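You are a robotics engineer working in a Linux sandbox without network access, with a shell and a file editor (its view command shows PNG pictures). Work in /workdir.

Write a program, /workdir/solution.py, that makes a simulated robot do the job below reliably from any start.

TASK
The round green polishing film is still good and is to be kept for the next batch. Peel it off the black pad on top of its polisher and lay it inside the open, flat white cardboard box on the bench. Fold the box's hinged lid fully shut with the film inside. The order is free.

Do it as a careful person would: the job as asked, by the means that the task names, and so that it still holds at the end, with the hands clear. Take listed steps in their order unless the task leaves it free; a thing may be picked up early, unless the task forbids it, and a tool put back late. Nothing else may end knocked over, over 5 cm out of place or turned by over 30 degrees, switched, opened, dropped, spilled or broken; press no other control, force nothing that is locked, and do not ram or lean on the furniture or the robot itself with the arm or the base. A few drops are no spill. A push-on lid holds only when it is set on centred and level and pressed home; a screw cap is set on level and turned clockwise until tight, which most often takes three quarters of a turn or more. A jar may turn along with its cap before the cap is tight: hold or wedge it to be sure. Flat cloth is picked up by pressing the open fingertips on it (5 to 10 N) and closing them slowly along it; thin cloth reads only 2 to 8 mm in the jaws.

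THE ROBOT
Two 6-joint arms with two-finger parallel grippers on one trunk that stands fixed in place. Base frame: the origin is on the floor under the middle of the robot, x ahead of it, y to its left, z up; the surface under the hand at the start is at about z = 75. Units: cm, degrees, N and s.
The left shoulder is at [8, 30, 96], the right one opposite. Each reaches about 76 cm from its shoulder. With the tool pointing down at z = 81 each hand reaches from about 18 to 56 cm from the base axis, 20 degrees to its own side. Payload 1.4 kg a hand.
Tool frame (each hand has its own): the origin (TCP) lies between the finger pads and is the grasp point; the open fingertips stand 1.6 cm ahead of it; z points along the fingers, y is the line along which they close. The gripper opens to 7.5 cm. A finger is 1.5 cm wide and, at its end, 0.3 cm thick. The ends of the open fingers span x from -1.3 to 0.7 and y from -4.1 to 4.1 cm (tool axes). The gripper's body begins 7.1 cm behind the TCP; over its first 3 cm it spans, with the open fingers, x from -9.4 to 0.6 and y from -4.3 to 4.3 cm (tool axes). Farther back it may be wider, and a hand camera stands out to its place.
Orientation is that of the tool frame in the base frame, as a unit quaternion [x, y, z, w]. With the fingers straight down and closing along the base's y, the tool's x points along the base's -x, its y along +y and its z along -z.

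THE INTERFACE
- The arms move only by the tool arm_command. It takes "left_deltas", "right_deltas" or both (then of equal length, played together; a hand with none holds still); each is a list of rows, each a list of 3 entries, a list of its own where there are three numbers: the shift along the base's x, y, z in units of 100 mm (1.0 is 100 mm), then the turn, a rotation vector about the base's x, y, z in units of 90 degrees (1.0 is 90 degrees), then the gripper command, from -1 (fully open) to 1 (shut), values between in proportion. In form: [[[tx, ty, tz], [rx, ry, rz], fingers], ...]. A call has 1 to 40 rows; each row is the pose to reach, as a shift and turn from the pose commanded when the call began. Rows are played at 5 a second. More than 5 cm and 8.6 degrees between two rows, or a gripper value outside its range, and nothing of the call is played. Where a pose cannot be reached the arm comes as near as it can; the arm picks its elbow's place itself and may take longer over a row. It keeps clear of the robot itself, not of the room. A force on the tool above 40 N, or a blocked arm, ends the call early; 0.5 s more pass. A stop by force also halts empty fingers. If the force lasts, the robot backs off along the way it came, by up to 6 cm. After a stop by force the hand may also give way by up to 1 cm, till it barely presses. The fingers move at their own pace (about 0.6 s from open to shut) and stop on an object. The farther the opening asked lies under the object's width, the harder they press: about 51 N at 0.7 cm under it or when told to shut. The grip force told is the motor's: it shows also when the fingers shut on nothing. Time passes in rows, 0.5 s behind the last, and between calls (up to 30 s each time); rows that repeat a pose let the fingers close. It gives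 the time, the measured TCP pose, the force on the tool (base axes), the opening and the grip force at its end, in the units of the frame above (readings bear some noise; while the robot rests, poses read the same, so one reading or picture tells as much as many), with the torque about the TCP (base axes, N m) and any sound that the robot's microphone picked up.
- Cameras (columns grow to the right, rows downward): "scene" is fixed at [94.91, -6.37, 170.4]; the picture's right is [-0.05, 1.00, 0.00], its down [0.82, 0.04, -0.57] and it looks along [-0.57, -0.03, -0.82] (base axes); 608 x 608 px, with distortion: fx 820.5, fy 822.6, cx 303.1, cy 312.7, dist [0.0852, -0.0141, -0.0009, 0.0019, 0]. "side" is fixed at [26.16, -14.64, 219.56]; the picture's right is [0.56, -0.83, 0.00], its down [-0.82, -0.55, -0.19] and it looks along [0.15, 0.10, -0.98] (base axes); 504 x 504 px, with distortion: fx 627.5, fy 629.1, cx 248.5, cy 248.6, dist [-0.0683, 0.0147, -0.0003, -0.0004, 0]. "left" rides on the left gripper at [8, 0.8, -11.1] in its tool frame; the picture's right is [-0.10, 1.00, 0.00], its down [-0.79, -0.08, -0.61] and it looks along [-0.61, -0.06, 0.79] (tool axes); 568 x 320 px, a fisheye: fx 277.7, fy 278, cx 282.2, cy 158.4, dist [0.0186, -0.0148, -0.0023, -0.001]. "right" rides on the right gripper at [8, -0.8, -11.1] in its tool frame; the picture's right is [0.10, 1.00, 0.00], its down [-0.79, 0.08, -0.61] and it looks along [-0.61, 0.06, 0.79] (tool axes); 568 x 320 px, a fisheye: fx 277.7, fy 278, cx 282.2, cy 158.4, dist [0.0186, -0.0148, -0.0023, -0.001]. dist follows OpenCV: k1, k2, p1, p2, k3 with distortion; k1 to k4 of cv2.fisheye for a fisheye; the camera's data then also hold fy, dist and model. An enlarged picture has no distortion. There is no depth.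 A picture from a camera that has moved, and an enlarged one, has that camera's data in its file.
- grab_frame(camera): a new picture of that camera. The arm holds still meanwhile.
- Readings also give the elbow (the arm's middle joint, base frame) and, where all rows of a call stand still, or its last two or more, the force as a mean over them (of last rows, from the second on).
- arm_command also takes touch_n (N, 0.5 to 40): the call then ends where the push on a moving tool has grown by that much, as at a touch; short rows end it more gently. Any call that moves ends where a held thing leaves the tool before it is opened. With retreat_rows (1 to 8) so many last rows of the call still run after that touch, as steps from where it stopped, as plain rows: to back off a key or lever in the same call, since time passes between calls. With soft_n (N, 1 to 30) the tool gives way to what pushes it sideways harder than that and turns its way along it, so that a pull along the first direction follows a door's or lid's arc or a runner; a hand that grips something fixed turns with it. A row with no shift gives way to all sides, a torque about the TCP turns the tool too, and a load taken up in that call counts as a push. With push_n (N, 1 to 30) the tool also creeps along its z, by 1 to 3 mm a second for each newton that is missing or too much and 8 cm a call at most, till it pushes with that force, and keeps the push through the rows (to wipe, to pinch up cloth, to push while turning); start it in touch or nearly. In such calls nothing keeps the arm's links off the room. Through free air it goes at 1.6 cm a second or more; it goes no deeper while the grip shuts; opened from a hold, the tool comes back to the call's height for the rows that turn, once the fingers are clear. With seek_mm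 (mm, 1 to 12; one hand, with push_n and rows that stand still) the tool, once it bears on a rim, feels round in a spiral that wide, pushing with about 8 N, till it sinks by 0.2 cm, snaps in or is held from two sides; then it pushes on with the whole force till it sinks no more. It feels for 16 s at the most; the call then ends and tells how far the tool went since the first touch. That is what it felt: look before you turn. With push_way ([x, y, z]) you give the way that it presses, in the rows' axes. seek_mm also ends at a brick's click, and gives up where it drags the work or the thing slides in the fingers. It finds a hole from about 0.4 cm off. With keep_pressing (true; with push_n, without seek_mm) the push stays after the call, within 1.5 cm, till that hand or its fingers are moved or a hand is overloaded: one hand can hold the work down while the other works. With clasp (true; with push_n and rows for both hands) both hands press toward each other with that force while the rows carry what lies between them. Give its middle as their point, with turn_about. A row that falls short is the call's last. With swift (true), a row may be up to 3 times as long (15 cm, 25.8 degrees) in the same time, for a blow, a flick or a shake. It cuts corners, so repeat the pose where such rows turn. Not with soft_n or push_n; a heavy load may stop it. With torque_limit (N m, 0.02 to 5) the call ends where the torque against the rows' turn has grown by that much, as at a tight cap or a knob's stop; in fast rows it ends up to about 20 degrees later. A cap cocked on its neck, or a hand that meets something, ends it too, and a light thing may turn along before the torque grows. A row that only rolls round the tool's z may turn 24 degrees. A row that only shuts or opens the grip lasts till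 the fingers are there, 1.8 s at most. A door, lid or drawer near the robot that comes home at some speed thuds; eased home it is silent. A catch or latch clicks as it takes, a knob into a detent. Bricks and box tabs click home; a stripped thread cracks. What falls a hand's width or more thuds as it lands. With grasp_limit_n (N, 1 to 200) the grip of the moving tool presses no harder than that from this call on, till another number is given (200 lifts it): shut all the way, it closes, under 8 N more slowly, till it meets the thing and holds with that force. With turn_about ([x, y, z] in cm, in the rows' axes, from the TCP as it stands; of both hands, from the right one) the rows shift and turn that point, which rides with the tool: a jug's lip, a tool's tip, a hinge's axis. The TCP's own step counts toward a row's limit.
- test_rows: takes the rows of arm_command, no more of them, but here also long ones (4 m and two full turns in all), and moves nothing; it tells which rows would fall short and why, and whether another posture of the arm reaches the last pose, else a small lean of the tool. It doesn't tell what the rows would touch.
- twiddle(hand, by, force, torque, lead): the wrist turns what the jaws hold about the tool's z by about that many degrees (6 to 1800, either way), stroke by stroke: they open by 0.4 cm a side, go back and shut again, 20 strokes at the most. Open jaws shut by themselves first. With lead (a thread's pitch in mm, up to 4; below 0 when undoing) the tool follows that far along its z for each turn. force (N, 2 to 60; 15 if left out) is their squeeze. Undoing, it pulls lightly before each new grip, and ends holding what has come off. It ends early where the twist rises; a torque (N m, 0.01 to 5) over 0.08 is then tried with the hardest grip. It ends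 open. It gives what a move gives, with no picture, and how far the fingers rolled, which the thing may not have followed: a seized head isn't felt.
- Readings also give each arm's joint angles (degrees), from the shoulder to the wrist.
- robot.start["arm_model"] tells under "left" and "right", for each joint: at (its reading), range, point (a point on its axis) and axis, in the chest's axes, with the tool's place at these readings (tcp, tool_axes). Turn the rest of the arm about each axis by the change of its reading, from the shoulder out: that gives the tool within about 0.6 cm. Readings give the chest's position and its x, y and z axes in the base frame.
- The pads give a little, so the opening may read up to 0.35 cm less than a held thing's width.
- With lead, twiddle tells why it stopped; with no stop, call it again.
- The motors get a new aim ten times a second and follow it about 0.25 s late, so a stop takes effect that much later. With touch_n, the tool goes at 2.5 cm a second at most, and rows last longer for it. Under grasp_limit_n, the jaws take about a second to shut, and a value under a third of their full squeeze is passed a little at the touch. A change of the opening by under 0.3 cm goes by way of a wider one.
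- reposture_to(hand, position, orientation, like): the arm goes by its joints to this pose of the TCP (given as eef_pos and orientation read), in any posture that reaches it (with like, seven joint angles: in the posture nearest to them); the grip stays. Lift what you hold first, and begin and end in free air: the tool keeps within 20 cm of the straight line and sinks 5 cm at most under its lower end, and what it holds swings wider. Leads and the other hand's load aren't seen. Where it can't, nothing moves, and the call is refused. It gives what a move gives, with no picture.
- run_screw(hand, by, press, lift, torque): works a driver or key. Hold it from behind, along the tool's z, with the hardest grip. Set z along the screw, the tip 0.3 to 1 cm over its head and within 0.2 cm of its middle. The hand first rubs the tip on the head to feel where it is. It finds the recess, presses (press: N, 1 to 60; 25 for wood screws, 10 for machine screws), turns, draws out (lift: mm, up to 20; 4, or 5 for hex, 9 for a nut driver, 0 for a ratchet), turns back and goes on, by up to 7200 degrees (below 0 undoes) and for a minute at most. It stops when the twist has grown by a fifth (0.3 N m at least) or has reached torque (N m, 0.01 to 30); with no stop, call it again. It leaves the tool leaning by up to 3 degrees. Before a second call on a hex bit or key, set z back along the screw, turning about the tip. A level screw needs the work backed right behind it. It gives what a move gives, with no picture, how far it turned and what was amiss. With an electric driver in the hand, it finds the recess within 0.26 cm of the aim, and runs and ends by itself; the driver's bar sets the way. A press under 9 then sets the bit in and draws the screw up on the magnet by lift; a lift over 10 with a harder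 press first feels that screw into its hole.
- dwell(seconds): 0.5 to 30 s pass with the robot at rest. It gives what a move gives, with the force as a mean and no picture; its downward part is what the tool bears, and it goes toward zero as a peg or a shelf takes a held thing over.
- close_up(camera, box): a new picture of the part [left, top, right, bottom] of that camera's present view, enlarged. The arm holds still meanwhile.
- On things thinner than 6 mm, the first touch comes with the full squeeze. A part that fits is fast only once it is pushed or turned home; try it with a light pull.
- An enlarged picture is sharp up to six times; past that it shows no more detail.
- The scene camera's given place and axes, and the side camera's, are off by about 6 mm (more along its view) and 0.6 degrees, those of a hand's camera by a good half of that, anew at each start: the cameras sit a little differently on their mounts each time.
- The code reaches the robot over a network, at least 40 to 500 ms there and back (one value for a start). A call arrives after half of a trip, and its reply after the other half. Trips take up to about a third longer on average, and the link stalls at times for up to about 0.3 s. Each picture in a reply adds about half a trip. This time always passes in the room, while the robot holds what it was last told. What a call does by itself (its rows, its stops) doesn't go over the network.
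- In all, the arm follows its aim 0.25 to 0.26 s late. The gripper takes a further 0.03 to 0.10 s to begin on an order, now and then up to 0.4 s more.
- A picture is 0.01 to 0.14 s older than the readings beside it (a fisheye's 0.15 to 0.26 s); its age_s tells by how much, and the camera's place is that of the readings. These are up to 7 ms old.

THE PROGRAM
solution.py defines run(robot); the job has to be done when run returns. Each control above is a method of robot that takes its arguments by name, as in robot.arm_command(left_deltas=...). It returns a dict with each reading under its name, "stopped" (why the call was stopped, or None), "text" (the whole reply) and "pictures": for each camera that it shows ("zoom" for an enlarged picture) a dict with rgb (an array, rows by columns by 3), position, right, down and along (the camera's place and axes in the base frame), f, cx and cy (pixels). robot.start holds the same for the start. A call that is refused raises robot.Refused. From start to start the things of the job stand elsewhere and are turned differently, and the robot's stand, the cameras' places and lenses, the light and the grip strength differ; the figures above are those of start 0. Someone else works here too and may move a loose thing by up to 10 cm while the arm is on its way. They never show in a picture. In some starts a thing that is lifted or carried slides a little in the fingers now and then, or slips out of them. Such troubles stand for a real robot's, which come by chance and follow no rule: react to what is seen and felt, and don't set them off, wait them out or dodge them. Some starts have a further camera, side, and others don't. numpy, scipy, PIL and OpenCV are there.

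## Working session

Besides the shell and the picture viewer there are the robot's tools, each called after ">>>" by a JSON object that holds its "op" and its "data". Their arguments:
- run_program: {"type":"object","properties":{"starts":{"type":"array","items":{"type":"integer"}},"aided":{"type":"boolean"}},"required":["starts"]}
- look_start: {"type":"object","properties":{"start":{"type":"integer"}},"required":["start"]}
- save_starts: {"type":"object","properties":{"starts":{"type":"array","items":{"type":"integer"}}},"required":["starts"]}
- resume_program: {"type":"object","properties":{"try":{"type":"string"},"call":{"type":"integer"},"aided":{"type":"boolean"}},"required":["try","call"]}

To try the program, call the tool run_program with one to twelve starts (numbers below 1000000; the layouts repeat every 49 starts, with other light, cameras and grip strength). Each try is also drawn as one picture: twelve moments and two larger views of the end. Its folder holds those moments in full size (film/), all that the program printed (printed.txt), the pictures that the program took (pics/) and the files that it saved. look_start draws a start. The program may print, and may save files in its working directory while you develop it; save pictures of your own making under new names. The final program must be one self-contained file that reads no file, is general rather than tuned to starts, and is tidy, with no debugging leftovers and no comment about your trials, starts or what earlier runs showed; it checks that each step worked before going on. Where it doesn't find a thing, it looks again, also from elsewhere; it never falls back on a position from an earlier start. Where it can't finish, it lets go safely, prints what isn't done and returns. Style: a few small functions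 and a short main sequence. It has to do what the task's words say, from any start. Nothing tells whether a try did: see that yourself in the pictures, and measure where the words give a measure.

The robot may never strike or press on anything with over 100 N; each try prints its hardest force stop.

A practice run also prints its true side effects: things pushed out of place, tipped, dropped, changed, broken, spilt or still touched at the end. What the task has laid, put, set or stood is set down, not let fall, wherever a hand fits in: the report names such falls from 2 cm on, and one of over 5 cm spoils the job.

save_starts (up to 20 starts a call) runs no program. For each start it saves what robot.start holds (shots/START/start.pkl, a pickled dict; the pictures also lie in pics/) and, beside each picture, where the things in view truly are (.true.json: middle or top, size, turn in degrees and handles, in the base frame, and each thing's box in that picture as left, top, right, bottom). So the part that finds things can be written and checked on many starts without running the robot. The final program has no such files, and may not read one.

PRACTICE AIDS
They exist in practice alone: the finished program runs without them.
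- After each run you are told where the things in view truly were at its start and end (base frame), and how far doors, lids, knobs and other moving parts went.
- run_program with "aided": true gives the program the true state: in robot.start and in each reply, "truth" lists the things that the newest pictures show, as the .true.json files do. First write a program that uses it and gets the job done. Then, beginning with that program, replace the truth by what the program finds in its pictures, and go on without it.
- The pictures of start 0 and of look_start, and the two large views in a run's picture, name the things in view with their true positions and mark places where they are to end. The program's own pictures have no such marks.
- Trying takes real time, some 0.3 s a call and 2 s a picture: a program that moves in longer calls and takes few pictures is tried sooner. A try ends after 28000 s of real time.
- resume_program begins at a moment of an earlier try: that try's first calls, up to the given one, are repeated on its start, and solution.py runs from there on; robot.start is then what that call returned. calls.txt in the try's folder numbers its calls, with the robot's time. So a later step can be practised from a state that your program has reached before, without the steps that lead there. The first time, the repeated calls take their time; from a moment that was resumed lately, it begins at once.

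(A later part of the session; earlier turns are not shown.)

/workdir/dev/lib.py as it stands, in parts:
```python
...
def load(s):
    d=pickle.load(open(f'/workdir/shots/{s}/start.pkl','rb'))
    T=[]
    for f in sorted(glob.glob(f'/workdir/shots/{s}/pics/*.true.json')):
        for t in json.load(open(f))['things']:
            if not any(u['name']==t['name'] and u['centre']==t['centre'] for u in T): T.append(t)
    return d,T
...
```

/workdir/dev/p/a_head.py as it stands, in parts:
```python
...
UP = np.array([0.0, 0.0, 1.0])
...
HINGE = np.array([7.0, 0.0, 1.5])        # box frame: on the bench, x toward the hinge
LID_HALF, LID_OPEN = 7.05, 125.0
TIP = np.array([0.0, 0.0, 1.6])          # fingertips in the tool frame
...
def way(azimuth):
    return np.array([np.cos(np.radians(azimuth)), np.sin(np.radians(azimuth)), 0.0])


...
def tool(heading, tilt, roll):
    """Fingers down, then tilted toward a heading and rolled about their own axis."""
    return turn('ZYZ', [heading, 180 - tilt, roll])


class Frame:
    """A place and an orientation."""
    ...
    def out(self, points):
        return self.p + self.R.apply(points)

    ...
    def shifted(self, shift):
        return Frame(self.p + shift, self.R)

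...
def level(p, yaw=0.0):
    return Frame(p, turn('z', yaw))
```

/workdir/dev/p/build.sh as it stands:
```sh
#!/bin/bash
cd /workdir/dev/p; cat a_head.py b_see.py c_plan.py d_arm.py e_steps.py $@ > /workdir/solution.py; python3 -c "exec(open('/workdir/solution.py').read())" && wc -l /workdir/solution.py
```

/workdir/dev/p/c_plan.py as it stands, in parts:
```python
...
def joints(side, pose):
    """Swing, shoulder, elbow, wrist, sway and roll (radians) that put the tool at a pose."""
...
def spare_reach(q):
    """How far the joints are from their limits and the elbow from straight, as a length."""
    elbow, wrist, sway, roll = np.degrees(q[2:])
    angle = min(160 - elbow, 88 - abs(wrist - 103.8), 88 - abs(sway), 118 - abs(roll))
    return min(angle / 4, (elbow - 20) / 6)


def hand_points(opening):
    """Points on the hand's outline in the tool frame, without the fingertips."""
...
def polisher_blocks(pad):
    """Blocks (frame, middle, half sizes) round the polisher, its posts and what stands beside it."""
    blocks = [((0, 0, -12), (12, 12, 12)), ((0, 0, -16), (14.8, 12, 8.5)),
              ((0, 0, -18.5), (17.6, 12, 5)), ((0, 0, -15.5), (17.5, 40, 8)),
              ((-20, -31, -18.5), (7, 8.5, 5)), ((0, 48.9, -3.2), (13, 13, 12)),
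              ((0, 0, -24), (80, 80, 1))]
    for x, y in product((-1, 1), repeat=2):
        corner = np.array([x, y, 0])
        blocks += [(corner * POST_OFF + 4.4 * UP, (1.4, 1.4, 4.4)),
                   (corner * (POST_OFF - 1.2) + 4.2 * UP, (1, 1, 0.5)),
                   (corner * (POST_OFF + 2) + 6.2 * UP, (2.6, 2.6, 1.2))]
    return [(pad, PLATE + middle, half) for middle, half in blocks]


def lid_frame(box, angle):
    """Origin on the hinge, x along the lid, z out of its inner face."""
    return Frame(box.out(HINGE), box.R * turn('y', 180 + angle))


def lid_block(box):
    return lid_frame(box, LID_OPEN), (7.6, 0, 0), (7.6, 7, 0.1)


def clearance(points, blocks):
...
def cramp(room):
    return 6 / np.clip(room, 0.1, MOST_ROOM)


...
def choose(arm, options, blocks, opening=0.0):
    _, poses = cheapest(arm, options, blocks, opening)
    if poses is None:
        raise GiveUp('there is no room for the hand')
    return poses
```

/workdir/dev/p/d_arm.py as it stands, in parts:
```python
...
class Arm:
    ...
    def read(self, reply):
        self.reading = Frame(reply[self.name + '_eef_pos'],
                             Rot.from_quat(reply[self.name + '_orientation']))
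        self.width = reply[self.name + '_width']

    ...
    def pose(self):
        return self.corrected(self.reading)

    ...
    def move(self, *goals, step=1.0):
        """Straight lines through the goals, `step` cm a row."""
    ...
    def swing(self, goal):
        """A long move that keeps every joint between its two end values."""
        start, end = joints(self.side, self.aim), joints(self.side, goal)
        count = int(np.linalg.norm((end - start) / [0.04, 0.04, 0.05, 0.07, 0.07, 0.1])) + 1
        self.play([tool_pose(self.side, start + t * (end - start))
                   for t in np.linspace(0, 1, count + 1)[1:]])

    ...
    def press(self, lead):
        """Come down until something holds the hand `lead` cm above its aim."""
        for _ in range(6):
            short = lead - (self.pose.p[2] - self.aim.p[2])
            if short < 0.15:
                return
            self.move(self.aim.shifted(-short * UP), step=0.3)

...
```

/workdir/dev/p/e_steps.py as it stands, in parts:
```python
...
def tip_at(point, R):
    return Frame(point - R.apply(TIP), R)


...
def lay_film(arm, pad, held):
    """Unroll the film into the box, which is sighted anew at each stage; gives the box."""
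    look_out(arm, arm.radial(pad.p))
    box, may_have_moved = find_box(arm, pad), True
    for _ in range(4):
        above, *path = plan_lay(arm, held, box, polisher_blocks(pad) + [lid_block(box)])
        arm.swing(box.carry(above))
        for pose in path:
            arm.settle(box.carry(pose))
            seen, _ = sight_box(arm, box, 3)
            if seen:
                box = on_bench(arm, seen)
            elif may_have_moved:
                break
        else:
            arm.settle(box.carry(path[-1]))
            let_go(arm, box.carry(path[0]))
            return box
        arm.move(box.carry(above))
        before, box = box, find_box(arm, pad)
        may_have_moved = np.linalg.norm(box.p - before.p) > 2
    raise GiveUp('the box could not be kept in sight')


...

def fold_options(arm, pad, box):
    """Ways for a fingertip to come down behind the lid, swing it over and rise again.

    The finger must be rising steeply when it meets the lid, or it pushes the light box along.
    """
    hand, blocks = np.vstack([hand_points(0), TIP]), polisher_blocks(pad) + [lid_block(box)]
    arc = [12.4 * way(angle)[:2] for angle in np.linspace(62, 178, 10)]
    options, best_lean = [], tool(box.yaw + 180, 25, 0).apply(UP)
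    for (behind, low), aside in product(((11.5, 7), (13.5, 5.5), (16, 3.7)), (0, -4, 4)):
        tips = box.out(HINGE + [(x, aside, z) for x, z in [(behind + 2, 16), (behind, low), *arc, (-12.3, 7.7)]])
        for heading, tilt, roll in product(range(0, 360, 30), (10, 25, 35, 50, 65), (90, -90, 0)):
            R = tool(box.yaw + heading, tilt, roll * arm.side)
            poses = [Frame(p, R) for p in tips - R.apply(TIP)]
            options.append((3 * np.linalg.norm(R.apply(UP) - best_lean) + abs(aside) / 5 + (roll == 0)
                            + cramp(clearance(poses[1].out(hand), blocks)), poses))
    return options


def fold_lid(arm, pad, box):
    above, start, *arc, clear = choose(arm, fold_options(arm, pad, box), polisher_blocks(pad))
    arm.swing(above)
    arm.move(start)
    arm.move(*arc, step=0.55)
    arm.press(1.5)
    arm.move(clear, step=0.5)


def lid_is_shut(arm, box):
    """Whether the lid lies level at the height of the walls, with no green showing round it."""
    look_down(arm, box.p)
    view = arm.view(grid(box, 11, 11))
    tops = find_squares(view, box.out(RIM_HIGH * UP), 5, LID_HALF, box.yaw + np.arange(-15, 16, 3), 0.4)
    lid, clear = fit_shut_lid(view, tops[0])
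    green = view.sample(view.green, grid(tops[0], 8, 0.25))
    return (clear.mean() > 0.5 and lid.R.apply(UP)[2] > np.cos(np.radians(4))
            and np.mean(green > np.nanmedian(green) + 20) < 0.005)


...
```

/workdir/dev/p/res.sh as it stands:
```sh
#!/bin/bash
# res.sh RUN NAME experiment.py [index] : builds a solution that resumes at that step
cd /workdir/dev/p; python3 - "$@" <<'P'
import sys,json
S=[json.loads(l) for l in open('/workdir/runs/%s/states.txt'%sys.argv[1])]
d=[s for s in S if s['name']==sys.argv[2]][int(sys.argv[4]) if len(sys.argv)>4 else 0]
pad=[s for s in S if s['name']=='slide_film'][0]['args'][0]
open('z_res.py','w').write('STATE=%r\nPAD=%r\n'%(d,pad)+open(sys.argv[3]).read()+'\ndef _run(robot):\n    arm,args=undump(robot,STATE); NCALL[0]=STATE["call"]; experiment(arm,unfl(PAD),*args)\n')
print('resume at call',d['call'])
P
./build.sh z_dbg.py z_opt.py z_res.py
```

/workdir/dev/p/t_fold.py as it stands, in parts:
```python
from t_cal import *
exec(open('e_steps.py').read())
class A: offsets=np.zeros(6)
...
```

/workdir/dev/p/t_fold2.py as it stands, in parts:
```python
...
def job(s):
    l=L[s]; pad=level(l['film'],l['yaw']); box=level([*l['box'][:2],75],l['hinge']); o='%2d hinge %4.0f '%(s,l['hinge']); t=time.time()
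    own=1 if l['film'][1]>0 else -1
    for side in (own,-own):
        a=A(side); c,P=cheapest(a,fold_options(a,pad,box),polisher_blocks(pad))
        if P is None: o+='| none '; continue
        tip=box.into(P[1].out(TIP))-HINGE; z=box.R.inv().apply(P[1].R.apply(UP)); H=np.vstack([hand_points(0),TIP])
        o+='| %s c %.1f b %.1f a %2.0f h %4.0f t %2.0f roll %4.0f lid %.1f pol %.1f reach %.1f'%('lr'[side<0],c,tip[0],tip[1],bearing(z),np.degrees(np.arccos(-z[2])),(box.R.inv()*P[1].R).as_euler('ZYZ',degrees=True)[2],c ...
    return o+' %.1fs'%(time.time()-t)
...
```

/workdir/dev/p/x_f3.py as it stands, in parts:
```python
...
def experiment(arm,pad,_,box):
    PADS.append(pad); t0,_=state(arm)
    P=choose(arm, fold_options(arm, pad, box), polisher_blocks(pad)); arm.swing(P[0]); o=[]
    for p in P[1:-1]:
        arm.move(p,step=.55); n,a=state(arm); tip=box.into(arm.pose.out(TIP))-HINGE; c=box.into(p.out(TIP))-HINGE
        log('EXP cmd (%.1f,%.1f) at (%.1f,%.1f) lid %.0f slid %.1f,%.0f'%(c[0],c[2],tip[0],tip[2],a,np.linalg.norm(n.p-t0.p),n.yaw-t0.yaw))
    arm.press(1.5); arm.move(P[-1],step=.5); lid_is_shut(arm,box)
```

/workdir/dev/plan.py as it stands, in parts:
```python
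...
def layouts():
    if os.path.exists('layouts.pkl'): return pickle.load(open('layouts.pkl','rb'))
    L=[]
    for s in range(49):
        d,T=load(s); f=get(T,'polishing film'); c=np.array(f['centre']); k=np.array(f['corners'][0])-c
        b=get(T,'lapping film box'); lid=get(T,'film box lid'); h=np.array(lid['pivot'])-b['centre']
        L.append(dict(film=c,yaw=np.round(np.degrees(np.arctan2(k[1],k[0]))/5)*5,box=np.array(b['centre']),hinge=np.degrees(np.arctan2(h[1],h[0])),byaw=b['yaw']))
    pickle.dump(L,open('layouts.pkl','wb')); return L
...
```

View /tmp/m.png

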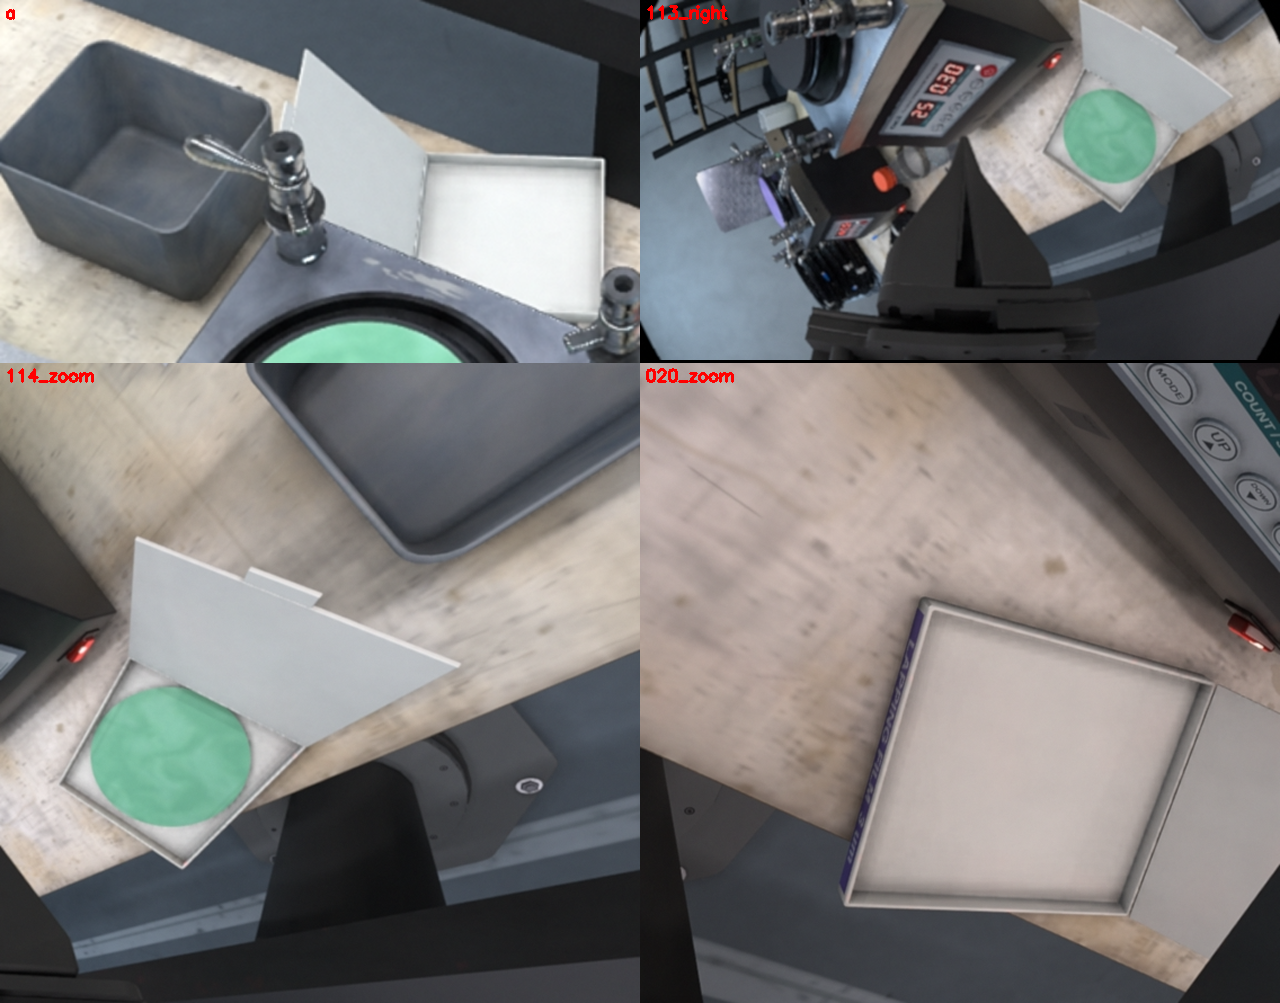

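```bash
cd /workdir/dev/p; python3 - <<'E'
s=open('e_steps.py').read()
a=s.index('def fold_options'); b=s.index('def lid_is_shut')
s=s[:a]+'''def fold_options(arm, pad, box):
    """Ways for a fingertip to get behind the lid, swing it over and rise again.

    The finger must be rising steeply when it meets the lid, or it pushes the light box along.
    """
    hand = np.vstack([hand_points(0), [(-1.3, 0, 1.6), (0.7, 0, 1.6), (-2.2, 0, 0), (0.7, 0, 0)]])
    arc = [12.4 * way(angle)[:2] for angle in np.linspace(62, 178, 10)] + [(-12.3, 7.7)]
    options, lid, best_lean = [], lid_blocks(box), tool(box.yaw + 180, 25, 0).apply(UP)
    for start, aside in product(((7.5, 6), (9.5, 6.5), (11.5, 7), (13.5, 5.5)), (0, -4.5, 4.5)):
        tips = box.out(HINGE + [(x, aside, z) for x, z in [start, *arc]])
        room = clearance(tips[:1], polisher_blocks(pad)) - 1
        for heading, tilt, roll in product(range(0, 360, 30), (10, 25, 35, 50), (90, -90, 0)):
            R = tool(box.yaw + heading, tilt, roll * arm.side)
            poses, along = [Frame(p, R) for p in tips - R.apply(TIP)], R.apply(UP)
            poses = [poses[0].shifted(4 * UP - 9 * along), poses[0].shifted(-6 * along), *poses]
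            gap = clearance(np.vstack([pose.out(hand) for pose in poses[:3]]), lid)
            options.append((3 * np.linalg.norm(along - best_lean) + abs(aside) / 5 + (roll == 0)
                            + cramp(min(room, gap)), poses))
    return options


def fold_lid(arm, pad, box):
    above, near, start, *arc, clear = choose(arm, fold_options(arm, pad, box), polisher_blocks(pad))
    arm.swing(above)
    arm.move(near, start)
    arm.move(*arc, step=0.55)
    arm.press(1.5)
    arm.move(clear, step=0.5)


'''+s[b:]
s=s.replace('polisher_blocks(pad) + [lid_block(box)]','polisher_blocks(pad) + lid_blocks(box)')
open('e_steps.py','w').write(s)
s=open('c_plan.py').read()
s=s.replace('''def lid_block(box):
    return lid_frame(box, LID_OPEN), (7.6, 0, 0), (7.6, 7, 0.1)''','''def lid_blocks(box):
    """Blocks round the open lid and its tab."""
    lid = lid_frame(box, LID_OPEN)
    return [(lid, (7.1, 0, 0), (7.1, 7, 0.1)), (lid, (14.6, 0, 0), (0.6, 1.5, 0.1))]''')
s=s.replace('((-20, -31, -18.5), (7, 8.5, 5))','((-20.1, -31.3, -18.5), (6.5, 8, 5))')
open('c_plan.py','w').write(s)
s=open('t_fold2.py').read().replace('P[1]','P[2]').replace('[lid_block(box)]','lid_blocks(box)').replace("a %2.0f","z %.1f a %2.0f").replace('tip[0],tip[1]','tip[0],tip[2],tip[1]')
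open('t_fold2.py','w').write(s)
E
python3 t_fold2.py
```

```text
 0 hinge   79 | r c 6.9 b 13.5 z 5.5 a  4 h  -60 t 25 roll  -90 lid 2.9 pol 6.5 reach 6.2| l c 5.7 b 13.5 z 5.5 a  4 h -120 t 25 roll  -90 lid 4.9 pol 3.3 reach 4.1 3.4s
 1 hinge  -97 | l c 7.1 b 13.5 z 5.5 a -5 h   60 t 25 roll   90 lid 2.9 pol 6.5 reach 3.2| r c 4.6 b 11.5 z 7.0 a -5 h  180 t 25 roll   90 lid 3.1 pol 3.8 reach 5.5 2.8s
 2 hinge -175 | r c 3.4 b 13.5 z 5.5 a  0 h  180 t 25 roll  -90 lid 5.1 pol 6.5 reach 6.5| l c 4.4 b 13.5 z 5.5 a  0 h  150 t 35 roll   90 lid 5.6 pol 6.5 reach 6.3 2.4s
 3 hinge  101 | r c 7.5 b 13.5 z 5.5 a  5 h  -60 t 35 roll  -90 lid 2.8 pol 6.5 reach 6.4| l c 4.3 b 13.5 z 5.5 a  5 h  180 t 25 roll  -90 lid 5.1 pol 5.0 reach 5.9 2.9s
 4 hinge  104 | r c 6.2 b 13.5 z 5.5 a -0 h  -90 t 35 roll  -90 lid 3.4 pol 6.5 reach 2.6| l c 4.1 b 13.5 z 5.5 a -0 h -150 t 25 roll  -90 lid 4.7 pol 4.1 reach 8.3 1.9s
 5 hinge  -92 | l c 8.5 b 13.5 z 5.5 a -4 h   60 t 35 roll   90 lid 2.8 pol 6.5 reach 2.2| r c 4.6 b 11.5 z 7.0 a -5 h  180 t 25 roll   90 lid 3.1 pol 3.7 reach 3.7 2.8s
 6 hinge  178 | r c 3.4 b 13.5 z 5.5 a -0 h  180 t 25 roll  -90 lid 5.1 pol 6.2 reach 5.9| l c 5.3 b 11.5 z 7.0 a -4 h  150 t 35 roll   90 lid 3.7 pol 5.9 reach 4.9 1.9s
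 7 hinge  -88 | l c 6.9 b 13.5 z 5.5 a -4 h   60 t 25 roll   90 lid 2.9 pol 6.5 reach 5.2| r c 4.6 b 11.5 z 7.0 a -4 h  180 t 25 roll   90 lid 3.1 pol 4.1 reach 5.6 3.2s
 8 hinge  180 | r c 3.4 b 13.5 z 5.5 a  0 h  180 t 25 roll  -90 lid 5.1 pol 6.5 reach 6.3| l c 4.4 b 13.5 z 5.5 a  0 h  150 t 35 roll   90 lid 5.6 pol 6.5 reach 4.1 2.3s
 9 hinge  178 | r c 3.4 b 13.5 z 5.5 a  0 h  180 t 25 roll  -90 lid 5.1 pol 6.5 reach 3.9| l c 4.7 b 13.5 z 5.5 a  0 h  150 t 35 roll   90 lid 5.6 pol 6.4 reach 3.0 2.5s
10 hinge  -73 | l c 7.5 b 13.5 z 5.5 a -5 h   60 t 35 roll   90 lid 2.8 pol 6.5 reach 5.6| r c 4.4 b 13.5 z 5.5 a  0 h  150 t 35 roll   90 lid 5.6 pol 4.9 reach 5.3 2.4s
11 hinge   83 | r c 8.1 b 13.5 z 5.5 a  4 h  -60 t 35 roll  -90 lid 2.8 pol 6.5 reach 2.6| l c 4.6 b 11.5 z 7.0 a  0 h -150 t 35 roll  -90 lid 3.4 pol 3.1 reach 8.6 3.6s
12 hinge  175 | r c 4.0 b 11.5 z 7.0 a  0 h -180 t 35 roll  -90 lid 3.8 pol 4.8 reach 7.0| l c 4.9 b 11.5 z 7.0 a -4 h -180 t 35 roll   90 lid 3.8 pol 4.5 reach 3.9 1.6s
13 hinge  173 | l c 3.4 b 13.5 z 5.5 a  0 h  180 t 25 roll   90 lid 5.1 pol 5.6 reach 7.6| r c 4.3 b 13.5 z 5.5 a  0 h -150 t 25 roll  -90 lid 4.7 pol 5.4 reach 5.1 1.5s
14 hinge  114 | r c 4.7 b 13.5 z 5.5 a  0 h -120 t 25 roll  -90 lid 4.4 pol 6.5 reach 4.7| l c 4.4 b 13.5 z 5.5 a  0 h -150 t 35 roll  -90 lid 5.6 pol 5.7 reach 4.0 2.2s
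15 hinge   63 | r c 8.6 b 13.5 z 5.5 a  5 h  -60 t 50 roll  -90 lid 2.8 pol 5.3 reach 5.5| l c 7.9 b 13.5 z 5.5 a  5 h -120 t 35 roll    0 lid 3.2 pol 2.3 reach 9.1 2.3s
16 hinge -129 | l c 6.1 b 13.5 z 5.5 a -0 h  120 t 35 roll   90 lid 4.9 pol 4.3 reach 4.4| r c 4.4 b 13.5 z 5.5 a -0 h  150 t 35 roll   90 lid 5.6 pol 6.5 reach 4.1 2.1s
17 hinge  -92 | r c 5.2 b 11.5 z 7.0 a -5 h  150 t 25 roll   90 lid 3.1 pol 4.1 reach 4.6| l c 16.2 b 7.5 z 6.0 a -4 h    0 t 50 roll  -90 lid 0.6 pol 4.3 reach 3.3 2.5s
18 hinge  108 | r c 6.5 b 13.5 z 5.5 a  5 h  -90 t 35 roll  -90 lid 4.7 pol 6.5 reach 4.0| l c 4.1 b 13.5 z 5.5 a  0 h -150 t 25 roll  -90 lid 4.7 pol 4.0 reach 8.0 2.3s
19 hinge  124 | r c 6.3 b 11.5 z 7.0 a -0 h -120 t 50 roll  -90 lid 3.6 pol 4.7 reach 2.4| l c 5.3 b 11.5 z 7.0 a  4 h -150 t 35 roll  -90 lid 3.7 pol 6.8 reach 3.7 3.1s
20 hinge -179 | r c 3.4 b 13.5 z 5.5 a  0 h -180 t 25 roll  -90 lid 5.1 pol 5.4 reach 7.0| l c 4.4 b 13.5 z 5.5 a  0 h  150 t 35 roll   90 lid 5.6 pol 5.4 reach 4.9 1.7s
21 hinge   97 | r c 8.6 b 13.5 z 5.5 a  5 h  -60 t 50 roll  -90 lid 2.8 pol 6.5 reach 4.7| l c 4.3 b 13.5 z 5.5 a  5 h -180 t 25 roll  -90 lid 5.1 pol 5.6 reach 3.9 2.6s
22 hinge  141 | r c 3.4 b 13.5 z 5.5 a  0 h -180 t 25 roll  -90 lid 5.1 pol 6.5 reach 3.6| l c 5.7 b 11.5 z 7.0 a  0 h  150 t 50 roll   90 lid 4.3 pol 6.8 reach 3.2 2.3s
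23 hinge  -74 | l c 16.7 b 7.5 z 6.0 a -5 h   -0 t 50 roll  -90 lid 0.6 pol 1.9 reach 9.3| none  2.2s
24 hinge  -78 | l c 22.8 b 9.5 z 6.5 a -4 h   30 t 50 roll   90 lid 0.4 pol 2.6 reach 4.8| r c 4.7 b 13.5 z 5.5 a  0 h  120 t 25 roll   90 lid 4.4 pol 6.5 reach 4.4 3.0s
25 hinge   83 | r c 8.6 b 13.5 z 5.5 a  4 h  -60 t 50 roll  -90 lid 2.8 pol 6.5 reach 6.4| l c 5.2 b 11.5 z 7.0 a  5 h -150 t 25 roll  -90 lid 3.1 pol 3.7 reach 6.9 4.0s
26 hinge  120 | r c 5.6 b 13.5 z 5.5 a -0 h  -90 t 35 roll  -90 lid 3.4 pol 6.5 reach 5.8| l c 4.3 b 13.5 z 5.5 a  5 h  180 t 25 roll  -90 lid 5.1 pol 4.4 reach 7.2 2.9s
27 hinge -113 | l c 5.2 b 13.5 z 5.5 a  0 h   90 t 25 roll   90 lid 4.1 pol 6.5 reach 6.3| r c 4.3 b 13.5 z 5.5 a -5 h  180 t 25 roll   90 lid 5.1 pol 4.9 reach 6.9 3.0s
28 hinge   94 | l c 4.4 b 13.5 z 5.5 a  0 h -150 t 25 roll  -90 lid 4.7 pol 3.3 reach 5.8| r c 16.6 b 7.5 z 6.0 a  4 h    0 t 50 roll   90 lid 0.6 pol 5.3 reach 2.2 4.4s
29 hinge  -90 | r c 3.9 b 11.5 z 7.0 a  0 h  180 t 25 roll   90 lid 3.1 pol 3.1 reach 3.9| l c 7.5 b 13.5 z 5.5 a -5 h   60 t 35 roll   90 lid 2.8 pol 6.5 reach 4.7 2.6s
30 hinge  -88 | r c 3.8 b 13.5 z 5.5 a  0 h  180 t 25 roll   90 lid 5.1 pol 2.9 reach 3.2| l c 6.9 b 13.5 z 5.5 a -4 h   60 t 25 roll   90 lid 2.9 pol 6.5 reach 4.1 3.4s
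31 hinge   94 | r c 7.3 b 13.5 z 5.5 a  5 h  -60 t 25 roll  -90 lid 2.9 pol 6.5 reach 2.9| l c 4.5 b 13.5 z 5.5 a  5 h  180 t 25 roll  -90 lid 5.1 pol 3.5 reach 4.8 2.4s
32 hinge  161 | l c 3.6 b 13.5 z 5.5 a -0 h  180 t 25 roll   90 lid 5.1 pol 6.5 reach 3.2| r c 5.0 b 13.5 z 5.5 a -0 h -120 t 35 roll  -90 lid 4.9 pol 6.0 reach 8.7 2.0s
33 hinge -176 | r c 3.4 b 13.5 z 5.5 a  0 h -180 t 25 roll  -90 lid 5.1 pol 6.5 reach 5.5| l c 4.4 b 13.5 z 5.5 a  0 h  150 t 35 roll   90 lid 5.6 pol 6.5 reach 3.7 2.6s
34 hinge   90 | r c 7.0 b 13.5 z 5.5 a  4 h  -60 t 25 roll  -90 lid 2.9 pol 6.5 reach 3.2| l c 4.3 b 13.5 z 5.5 a  4 h -180 t 25 roll  -90 lid 5.1 pol 5.0 reach 4.6 2.5s
35 hinge   78 | r c 7.8 b 13.5 z 5.5 a  5 h  -60 t 35 roll  -90 lid 2.8 pol 6.5 reach 3.0| l c 5.2 b 11.5 z 7.0 a  5 h -150 t 25 roll  -90 lid 3.1 pol 3.5 reach 6.9 3.9s
36 hinge   92 | l c 4.3 b 13.5 z 5.5 a  4 h  180 t 25 roll  -90 lid 5.1 pol 6.3 reach 4.3| r c 7.5 b 13.5 z 5.5 a  4 h  -60 t 35 roll  -90 lid 2.8 pol 6.5 reach 3.5 2.5s
37 hinge  -81 | l c 7.3 b 13.5 z 5.5 a -5 h   60 t 25 roll   90 lid 2.9 pol 6.5 reach 2.8| r c 5.2 b 11.5 z 7.0 a -5 h  150 t 25 roll   90 lid 3.1 pol 4.2 reach 7.6 3.8s
38 hinge -165 | r c 3.4 b 13.5 z 5.5 a -0 h -180 t 25 roll  -90 lid 5.1 pol 5.9 reach 5.4| l c 4.4 b 13.5 z 5.5 a -0 h  150 t 35 roll   90 lid 5.6 pol 6.1 reach 5.6 1.9s
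39 hinge -102 | r c 4.3 b 13.5 z 5.5 a -4 h  180 t 25 roll   90 lid 5.1 pol 4.5 reach 4.8| l c 8.6 b 13.5 z 5.5 a -5 h   60 t 50 roll   90 lid 2.8 pol 6.5 reach 6.4 3.0s
40 hinge  -91 | r c 3.8 b 13.5 z 5.5 a -0 h  180 t 25 roll   90 lid 5.1 pol 3.0 reach 3.9| l c 7.5 b 13.5 z 5.5 a -4 h   60 t 35 roll   90 lid 2.8 pol 6.5 reach 6.1 2.7s
41 hinge   67 | l c 6.3 b 13.5 z 5.5 a  5 h -150 t 35 roll    0 lid 3.8 pol 4.1 reach 4.6| r c 16.2 b 7.5 z 6.0 a  4 h    0 t 50 roll   90 lid 0.6 pol 3.2 reach 9.0 3.8s
42 hinge  108 | r c 4.7 b 13.5 z 5.5 a  0 h -120 t 25 roll  -90 lid 4.4 pol 6.5 reach 4.9| l c 5.3 b 11.5 z 7.0 a  4 h -150 t 35 roll  -90 lid 3.7 pol 6.8 reach 3.6 2.3s
43 hinge  -97 | l c 7.9 b 13.5 z 5.5 a -5 h   60 t 35 roll   90 lid 2.8 pol 6.5 reach 2.9| r c 4.5 b 11.5 z 7.0 a -0 h  150 t 35 roll   90 lid 3.4 pol 3.4 reach 9.8 2.6s
44 hinge  163 | r c 4.0 b 11.5 z 7.0 a  0 h -180 t 35 roll  -90 lid 3.8 pol 5.5 reach 5.4| l c 5.7 b 11.5 z 7.0 a  0 h  150 t 50 roll   90 lid 4.3 pol 4.7 reach 3.2 2.8s
45 hinge   81 | l c 5.2 b 11.5 z 7.0 a  5 h -150 t 25 roll  -90 lid 3.1 pol 3.9 reach 3.9| r c 16.2 b 7.5 z 6.0 a  5 h   -0 t 50 roll  -90 lid 0.6 pol 4.0 reach 3.1 4.2s
46 hinge -145 | l c 5.2 b 13.5 z 5.5 a  0 h  150 t 35 roll   90 lid 5.6 pol 4.4 reach 3.7| r c 6.8 b 11.5 z 7.0 a -0 h -180 t 50 roll   90 lid 4.8 pol 6.4 reach 1.6 3.2s
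47 hinge  -67 | l c 16.2 b 7.5 z 6.0 a -4 h   -0 t 50 roll   90 lid 0.6 pol 2.4 reach 2.9| none  2.4s
48 hinge   88 | r c 6.7 b 11.5 z 7.0 a  0 h  -90 t 35 roll  -90 lid 2.2 pol 6.8 reach 3.5| l c 4.1 b 13.5 z 5.5 a  0 h -150 t 25 roll  -90 lid 4.7 pol 3.8 reach 8.8 3.3s
```

```bash
cd /workdir/dev/p; cat > t_fold3.py <<'E'
import sys,pickle,time; sys.path.insert(0,'..')
for f in ('a_head','b_see','c_plan','d_arm','e_steps'): exec(open(f+'.py').read())
L=pickle.load(open('../layouts.pkl','rb'))
H=np.vstack([hand_points(0), [(-1.3, 0, 1.6), (0.7, 0, 1.6), (-2.2, 0, 0), (0.7, 0, 0)]])
for s in (47,23,15):
  l=L[s]; pad=level(l['film'],l['yaw']); box=level([*l['box'][:2],75],l['hinge']); B=polisher_blocks(pad); res=[]
  for side in (1,-1):
    for h,t,r in product(range(0,360,15),(10,25,35,50,65),(90,-90,0,45,-45)):
      R=tool(box.yaw+h,t,r)
      if spare_reach(joints(side,tip_at(box.out(HINGE+[9,0,7]),R)))<1: continue
      for b,z,a in product((6,7.5,9,10.5,12),(5,6.5,8),(-5.5,-4.5,0,4.5,5.5)):
        p=tip_at(box.out(HINGE+[b,a,z]),R); W=p.out(H); g=clearance(W,lid_blocks(box))
        if g<1: continue
        c=clearance(W,B); re=spare_reach(joints(side,p)); e=tip_at(box.out(HINGE+[-12.4,a,.5]),R)
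        res.append((round(min(g,c,re),1),side,h,t,r,b,z,a,round(g,1),round(c,1),round(re,1),round(spare_reach(joints(side,e)),1),round(clearance(e.out(hand_points(0)),B),1)))
  print(s); 
  for x in sorted(res,reverse=True)[:12]: print('  ',*x)
E
python3 t_fold3.py
```

```text
47
   1.5 -1 135 65 0 9 8 -5.5 1.5 1.5 5.1 0.2 -0.7
   1.3 1 60 65 90 9 5 -5.5 1.3 1.7 4.6 6.3 1.3
   1.3 -1 135 65 0 9 6.5 -5.5 1.5 1.3 4.8 0.2 -0.7
   1.3 -1 120 65 0 9 8 -5.5 1.3 1.6 1.6 -0.3 -0.7
   1.2 -1 165 35 45 9 8 -5.5 1.2 1.4 9.9 11.0 3.6
   1.2 -1 135 65 0 7.5 5 -5.5 1.2 1.2 3.7 0.2 -0.7
   1.2 -1 120 65 45 7.5 6.5 -5.5 1.3 1.2 2.1 -2.1 -0.7
   1.1 -1 180 35 45 9 8 -5.5 1.1 1.6 7.2 13.2 3.6
   1.1 -1 165 35 45 9 8 -4.5 1.2 1.1 9.9 11.6 3.6
   1.1 -1 150 35 45 9 8 -4.5 1.1 1.2 12.6 9.8 3.6
   1.1 -1 150 35 45 9 8 -5.5 1.1 1.1 12.1 9.2 3.6
   1.1 -1 120 65 0 9 6.5 -5.5 1.1 1.4 1.2 -0.3 -0.7
23
   1.5 -1 135 65 0 9 8 -5.5 1.5 1.5 6.1 3.3 -0.7
   1.4 -1 120 65 45 7.5 5 -5.5 2.1 1.4 3.7 1.4 -0.7
   1.4 -1 105 65 45 7.5 5 -5.5 1.8 1.4 1.5 2.0 -0.7
   1.3 1 60 65 90 9 5 -5.5 1.3 1.5 6.0 9.2 1.3
   1.3 -1 135 65 0 9 6.5 -5.5 1.5 1.3 5.8 3.3 -0.7
   1.3 -1 135 65 0 9 5 -5.5 2.2 1.3 5.6 3.3 -0.7
   1.3 -1 120 65 45 7.5 6.5 -5.5 1.3 1.4 3.7 1.4 -0.7
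   1.3 -1 120 65 0 9 8 -5.5 1.3 1.4 3.1 2.6 -0.7
   1.3 -1 105 65 90 7.5 6.5 -5.5 1.3 1.3 1.3 -1.1 1.3
   1.3 -1 105 65 90 7.5 5 -5.5 1.9 1.3 1.4 -1.1 1.3
   1.2 -1 135 65 0 7.5 5 -5.5 1.2 1.8 5.1 3.3 -0.7
   1.2 -1 120 65 0 9 5 -5.5 1.7 1.2 2.7 2.6 -0.7
15
   5.1 1 255 65 -90 12 5 5.5 5.4 5.1 7.4 5.4 1.3
   4.6 1 270 65 -90 12 5 5.5 4.6 5.8 5.2 3.0 1.3
   4.5 1 255 65 -45 12 6.5 5.5 4.5 4.7 8.8 7.4 -0.7
   4.5 1 255 65 -90 12 6.5 5.5 4.5 5.1 8.3 5.4 1.3
   4.2 1 255 65 -45 12 6.5 4.5 4.2 4.3 9.4 7.7 -0.7
   4.2 1 255 65 -90 12 6.5 4.5 4.4 4.2 8.6 5.8 1.3
   4.2 1 255 65 -90 12 5 4.5 5.0 4.2 7.8 5.8 1.3
   4.2 1 255 65 -90 10.5 5 5.5 4.2 5.8 7.0 5.4 1.3
   4.1 1 270 65 -90 12 5 4.5 4.1 5.4 5.6 3.1 1.3
   4.1 1 255 65 -90 12 8 5.5 4.1 5.2 8.5 5.4 1.3
   4.1 1 225 65 0 12 8 5.5 4.1 4.8 8.7 9.1 -0.7
   4.0 1 270 65 -90 12 6.5 5.5 4.0 6.3 6.1 3.0 1.3
```

```bash
cd /workdir/dev/p; python3 - <<'E'
s=open('e_steps.py').read()
s=s.replace("product(((7.5, 6), (9.5, 6.5), (11.5, 7), (13.5, 5.5)), (0, -4.5, 4.5))","product(((9, 8), (11.5, 7), (13.5, 5.5)), (0, -5, 5))")
s=s.replace("        room = clearance(tips[:1], polisher_blocks(pad)) - 1\n","")
s=s.replace("(10, 25, 35, 50), (90, -90, 0)):\n            R = tool(box.yaw + heading, tilt, roll * arm.side)","(25, 35, 50), range(-90, 91, 45)):\n            R = tool(box.yaw + heading, tilt, roll)")
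s=s.replace("gap = clearance(np.vstack([pose.out(hand) for pose in poses[:3]]), lid)","room = min(clearance(np.vstack([pose.out(hand) for pose in poses[:3]]), lid),\n                       clearance(poses[2].out(hand[-4:]), blocks))")
s=s.replace("+ abs(aside) / 5 + (roll == 0)\n                            + cramp(min(room, gap)), poses))","+ abs(aside) / 5 - abs(roll) / 90\n                            + cramp(room), poses))")
s=s.replace("    options, lid, best_lean = [], lid_blocks(box), tool(box.yaw + 180, 25, 0).apply(UP)\n","    options, best_lean = [], tool(box.yaw + 180, 25, 0).apply(UP)\n    lid, blocks = lid_blocks(box), polisher_blocks(pad)\n")
open('e_steps.py','w').write(s)
E
python3 t_fold2.py | sed 's/ z [0-9.]* / /g' | awk '{split($0,a,"|"); split(a[2],x," "); split(a[3],y," "); if (x[2]=="c" && !(y[2]=="c" && y[3]+1<x[3])) print a[1] a[2] $NF; else print a[1] "swap" a[3]}'
```

```text
 0 hinge   79 swap l c 4.7 b 13.5 a  5 h -120 t 25 roll  -90 lid 4.9 pol 3.8 reach 4.0 7.4s
 1 hinge  -97 swap r c 3.7 b 11.5 a -5 h  180 t 25 roll   90 lid 3.1 pol 3.8 reach 5.5 6.1s
 2 hinge -175  r c 2.4 b 13.5 a  0 h  180 t 25 roll  -90 lid 5.1 pol 6.5 reach 6.55.5s
 3 hinge  101 swap l c 3.4 b 13.5 a  5 h  180 t 25 roll  -90 lid 5.1 pol 5.5 reach 6.0 5.8s
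 4 hinge  104 swap l c 3.1 b 13.5 a -0 h -150 t 25 roll  -90 lid 4.7 pol 4.1 reach 8.3 6.0s
 5 hinge  -92 swap r c 3.7 b 11.5 a -5 h  180 t 25 roll   90 lid 3.1 pol 3.8 reach 3.7 6.9s
 6 hinge  178  r c 2.4 b 13.5 a -0 h  180 t 25 roll  -90 lid 5.1 pol 6.2 reach 5.98.7s
 7 hinge  -88 swap r c 3.7 b 11.5 a -5 h  180 t 25 roll   90 lid 3.1 pol 4.1 reach 5.6 8.8s
 8 hinge  180  r c 2.4 b 13.5 a  0 h  180 t 25 roll  -90 lid 5.1 pol 6.5 reach 6.38.3s
 9 hinge  178  r c 2.4 b 13.5 a  0 h  180 t 25 roll  -90 lid 5.1 pol 6.5 reach 3.98.2s
10 hinge  -73 swap r c 3.4 b 13.5 a  0 h  150 t 35 roll   90 lid 5.6 pol 4.9 reach 5.3 7.9s
11 hinge   83 swap l c 3.6 b 11.5 a  0 h -150 t 35 roll  -90 lid 3.4 pol 3.1 reach 8.6 8.7s
12 hinge  175  r c 3.0 b 11.5 a  0 h -180 t 35 roll  -90 lid 3.8 pol 4.8 reach 7.08.1s
13 hinge  173  l c 2.4 b 13.5 a  0 h  180 t 25 roll   90 lid 5.1 pol 5.6 reach 7.67.1s
14 hinge  114  r c 3.7 b 13.5 a  0 h -120 t 25 roll  -90 lid 4.4 pol 6.5 reach 4.78.3s
15 hinge   63 swap l c 6.0 b 13.5 a  5 h -120 t 35 roll   45 lid 2.8 pol 4.5 reach 9.7 7.8s
16 hinge -129 swap r c 3.4 b 13.5 a -0 h  150 t 35 roll   90 lid 5.6 pol 6.5 reach 4.1 7.5s
17 hinge  -92  r c 4.2 b 13.5 a -5 h  150 t 25 roll   90 lid 5.2 pol 3.4 reach 4.98.8s
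18 hinge  108 swap l c 3.1 b 13.5 a  0 h -150 t 25 roll  -90 lid 4.7 pol 4.0 reach 8.0 9.7s
19 hinge  124  r c 5.3 b 11.5 a -0 h -120 t 50 roll  -90 lid 3.6 pol 4.7 reach 2.48.7s
20 hinge -179  r c 2.4 b 13.5 a  0 h -180 t 25 roll  -90 lid 5.1 pol 5.4 reach 7.08.5s
21 hinge   97 swap l c 3.4 b 13.5 a -0 h -150 t 35 roll  -90 lid 5.6 pol 3.9 reach 8.1 8.9s
22 hinge  141  r c 2.4 b 13.5 a  0 h -180 t 25 roll  -90 lid 5.1 pol 6.5 reach 3.67.6s
23 hinge  -74 swap r c 13.1 b 9.0 a -5 h  150 t 50 roll    0 lid 1.3 pol 1.0 reach 5.6 8.6s
24 hinge  -78 swap r c 3.7 b 13.5 a  0 h  120 t 25 roll   90 lid 4.4 pol 6.5 reach 4.4 8.5s
25 hinge   83 swap l c 4.2 b 13.5 a  5 h -150 t 25 roll  -90 lid 5.2 pol 3.3 reach 7.4 8.0s
26 hinge  120 swap l c 3.4 b 13.5 a -0 h -150 t 25 roll  -90 lid 4.7 pol 3.8 reach 5.8 6.5s
27 hinge -113  l c 4.2 b 13.5 a  0 h   90 t 25 roll   90 lid 4.1 pol 6.5 reach 6.36.7s
28 hinge   94  l c 3.4 b 13.5 a  0 h -150 t 25 roll  -90 lid 4.7 pol 3.3 reach 5.86.8s
29 hinge  -90  r c 2.9 b 11.5 a  0 h  180 t 25 roll   90 lid 3.1 pol 3.1 reach 3.96.4s
30 hinge  -88  r c 2.8 b 13.5 a  0 h  180 t 25 roll   90 lid 5.1 pol 2.9 reach 3.26.8s
31 hinge   94 swap l c 3.4 b 13.5 a  5 h  180 t 25 roll  -90 lid 5.1 pol 3.9 reach 5.1 7.1s
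32 hinge  161  l c 2.6 b 13.5 a -0 h  180 t 25 roll   90 lid 5.1 pol 6.5 reach 3.27.5s
33 hinge -176  r c 2.4 b 13.5 a  0 h -180 t 25 roll  -90 lid 5.1 pol 6.5 reach 5.55.5s
34 hinge   90 swap l c 3.4 b 13.5 a  5 h -180 t 25 roll  -90 lid 5.1 pol 5.5 reach 4.9 7.4s
35 hinge   78 swap l c 4.3 b 11.5 a  5 h -150 t 25 roll  -90 lid 3.1 pol 3.9 reach 6.9 6.9s
36 hinge   92  l c 3.4 b 13.5 a -0 h -150 t 25 roll  -90 lid 4.7 pol 3.2 reach 8.16.9s
37 hinge  -81 swap r c 4.0 b 13.5 a -5 h  180 t 25 roll   90 lid 5.1 pol 2.6 reach 3.2 6.2s
38 hinge -165  r c 2.4 b 13.5 a -0 h -180 t 25 roll  -90 lid 5.1 pol 5.9 reach 5.45.6s
39 hinge -102  r c 3.4 b 13.5 a -0 h  150 t 35 roll   90 lid 5.6 pol 4.2 reach 9.86.0s
40 hinge  -91  r c 2.8 b 13.5 a -0 h  180 t 25 roll   90 lid 5.1 pol 3.0 reach 3.97.1s
41 hinge   67  l c 5.2 b 11.5 a  5 h -120 t 35 roll  -90 lid 3.2 pol 3.5 reach 9.78.4s
42 hinge  108  r c 3.7 b 13.5 a  0 h -120 t 25 roll  -90 lid 4.4 pol 6.5 reach 4.910.2s
43 hinge  -97 swap r c 3.5 b 11.5 a -0 h  150 t 35 roll   90 lid 3.4 pol 3.4 reach 9.8 8.3s
44 hinge  163  r c 3.0 b 11.5 a  0 h -180 t 35 roll  -90 lid 3.8 pol 5.5 reach 5.46.5s
45 hinge   81  l c 4.1 b 13.5 a  5 h -150 t 25 roll  -90 lid 5.2 pol 3.5 reach 4.315.3s
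46 hinge -145  l c 4.2 b 13.5 a  0 h  150 t 35 roll   90 lid 5.6 pol 4.4 reach 3.78.5s
47 hinge  -67 swap r c 10.1 b 9.0 a -5 h  150 t 35 roll   45 lid 1.1 pol 1.2 reach 4.4 7.8s
48 hinge   88 swap l c 3.1 b 13.5 a  0 h -150 t 25 roll  -90 lid 4.7 pol 3.8 reach 8.8 11.5s
```

```bash
cd /workdir/dev/p; sed -i 's/arm.swing(P\[0\]); o=\[\]/arm.swing(P[0]); arm.move(P[1])/; s/for p in P\[1:-1\]:/for p in P[2:7]:/; s/    arm.press(1.5); arm.move/    arm.move(*P[7:-1],step=.55); arm.press(1.5); arm.move/' x_f3.py; cat x_f3.py; ./res.sh 025_start47 fold_lid x_f3.py
```

```text
SHOTS=[]
def state(arm):
    arm.robot.grab_frame(camera='scene'); b,l=TRUTH['lapping film box'],TRUTH['film box lid']
    return level([*b['centre'][:2],75],bearing(np.array(l['pivot'])-b['centre'])),l['now']
def experiment(arm,pad,_,box):
    PADS.append(pad); t0,_=state(arm)
    P=choose(arm, fold_options(arm, pad, box), polisher_blocks(pad)); arm.swing(P[0]); arm.move(P[1])
    for p in P[2:7]:
        arm.move(p,step=.55); n,a=state(arm); tip=box.into(arm.pose.out(TIP))-HINGE; c=box.into(p.out(TIP))-HINGE
        log('EXP cmd (%.1f,%.1f) at (%.1f,%.1f) lid %.0f slid %.1f,%.0f'%(c[0],c[2],tip[0],tip[2],a,np.linalg.norm(n.p-t0.p),n.yaw-t0.yaw))
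    arm.move(*P[7:-1],step=.55); arm.press(1.5); arm.move(P[-1],step=.5); lid_is_shut(arm,box)
resume at call 93
952 /workdir/solution.py
```

>>> {"op": "resume_program", "data": {"try": "025_start47", "call": 93, "aided": true}}

```text
start 47: the program ran to its end; ended at 207 s after 24 calls; force stops 0; side effects: none; picture: runs/027_start47/film.png
truly, at the start (base frame, cm): polishing film middle [61.8, 3.1, 101.9]; lapping film box middle [31.9, -3.3, 75.7], turned -157.0 degrees; film box lid middle [36.2, -13.5, 82.3], turned to 125.0 degrees (shut 0.0, open 125.0); waste water tub middle [41.0, -28.5, 80.0], turned -90.0 degrees; bottle cap middle [46.3, 21.7, 90.2], turned -70.0 degrees; water bottle middle [46.3, 21.7, 82.8], turned -70.0 degrees; masking tape roll middle [49.4, 32.3, 76.0], turned -60.0 degrees; start key middle [45.4, 46.2, 87.0], slid to -0.0 (shut 0.0, open 0.1); mains switch middle [43.4, 43.4, 78.5], turned to 12.0 degrees (shut -12.0, open 12.0); clear key middle [45.4, 48.4, 87.0], slid to -0.0 (shut 0.0, open 0.1); water bottle middle [56.0, -40.5, 82.8], turned -70.0 degrees; jog key middle [45.4, 50.6, 87.0], slid to -0.0 (shut 0.0, open 0.1); front right clamp lever middle [49.7, 42.4, 104.3], turned to 112.0 degrees (shut 0.0, open 115.0); mode key middle [46.1, 8.7, 87.0], slid to -0.0 (shut 0.0, open 0.1); down key middle [45.4, 52.9, 87.0], slid to -0.0 (shut 0.0, open 0.1); up key middle [46.0, 6.5, 87.0], slid to -0.0 (shut 0.0, open 0.1)
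truly, at the end (base frame, cm): polishing film middle [31.8, -3.1, 75.4]; lapping film box middle [31.8, -3.3, 75.7], turned -158.0 degrees; film box lid middle [31.8, -3.3, 77.8], turned to 10.6 degrees (shut 0.0, open 125.0); front right clamp lever middle [51.9, -7.9, 104.3], turned to 0.0 degrees (shut 0.0, open 115.0); start key middle [45.9, -2.5, 87.0], slid to -0.0 (shut 0.0, open 0.1); clear key middle [45.9, -0.3, 87.0], slid to -0.0 (shut 0.0, open 0.1); jog key middle [46.0, 2.0, 87.0], slid to -0.0 (shut 0.0, open 0.1); down key middle [46.0, 4.2, 87.0], slid to -0.0 (shut 0.0, open 0.1); up key middle [46.0, 6.5, 87.0], slid to -0.0 (shut 0.0, open 0.1); mode key middle [46.1, 8.7, 87.0], slid to -0.0 (shut 0.0, open 0.1); mains switch middle [43.9, -5.2, 78.5], turned to 12.0 degrees (shut -12.0, open 12.0); front left clamp lever middle [51.4, 13.6, 104.3], turned to 0.0 degrees (shut 0.0, open 115.0); rubber polishing pad middle [61.8, 3.1, 101.6], turned -90.0 degrees; platen middle [61.8, 3.1, 100.8], turned to -0.0 degrees (shut 0.0, open 360.0); front right clamp lever middle [49.7, 42.4, 104.3], turned to 112.0 degrees (shut 0.0, open 115.0); bottle cap middle [46.3, 21.7, 90.2], turned -70.0 degrees
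truly, parts that move: film box lid turns from 0 (shut) to 125 (open) degrees: 125 at the start, 10.6 to 125 on the way, 10.6 at the end; start key slides from 0 (shut) to 1 (open) mm: -0 at the start, -0 to -0 on the way, -0 at the end; mains switch turns from -12 (shut) to 12 (open) degrees: 12 at the start, 12 to 12 on the way, 12 at the end; clear key slides from 0 (shut) to 1 (open) mm: -0 at the start, -0 to -0 on the way, -0 at the end; jog key slides from 0 (shut) to 1 (open) mm: -0 at the start, -0 to -0 on the way, -0 at the end; front right clamp lever turns from 0 (shut) to 115 (open) degrees: 112 at the start, 112 to 112 on the way, 112 at the end; mode key slides from 0 (shut) to 1 (open) mm: -0 at the start, -0 to -0 on the way, -0 at the end; down key slides from 0 (shut) to 1 (open) mm: -0 at the start, -0 to -0 on the way, -0 at the end
```

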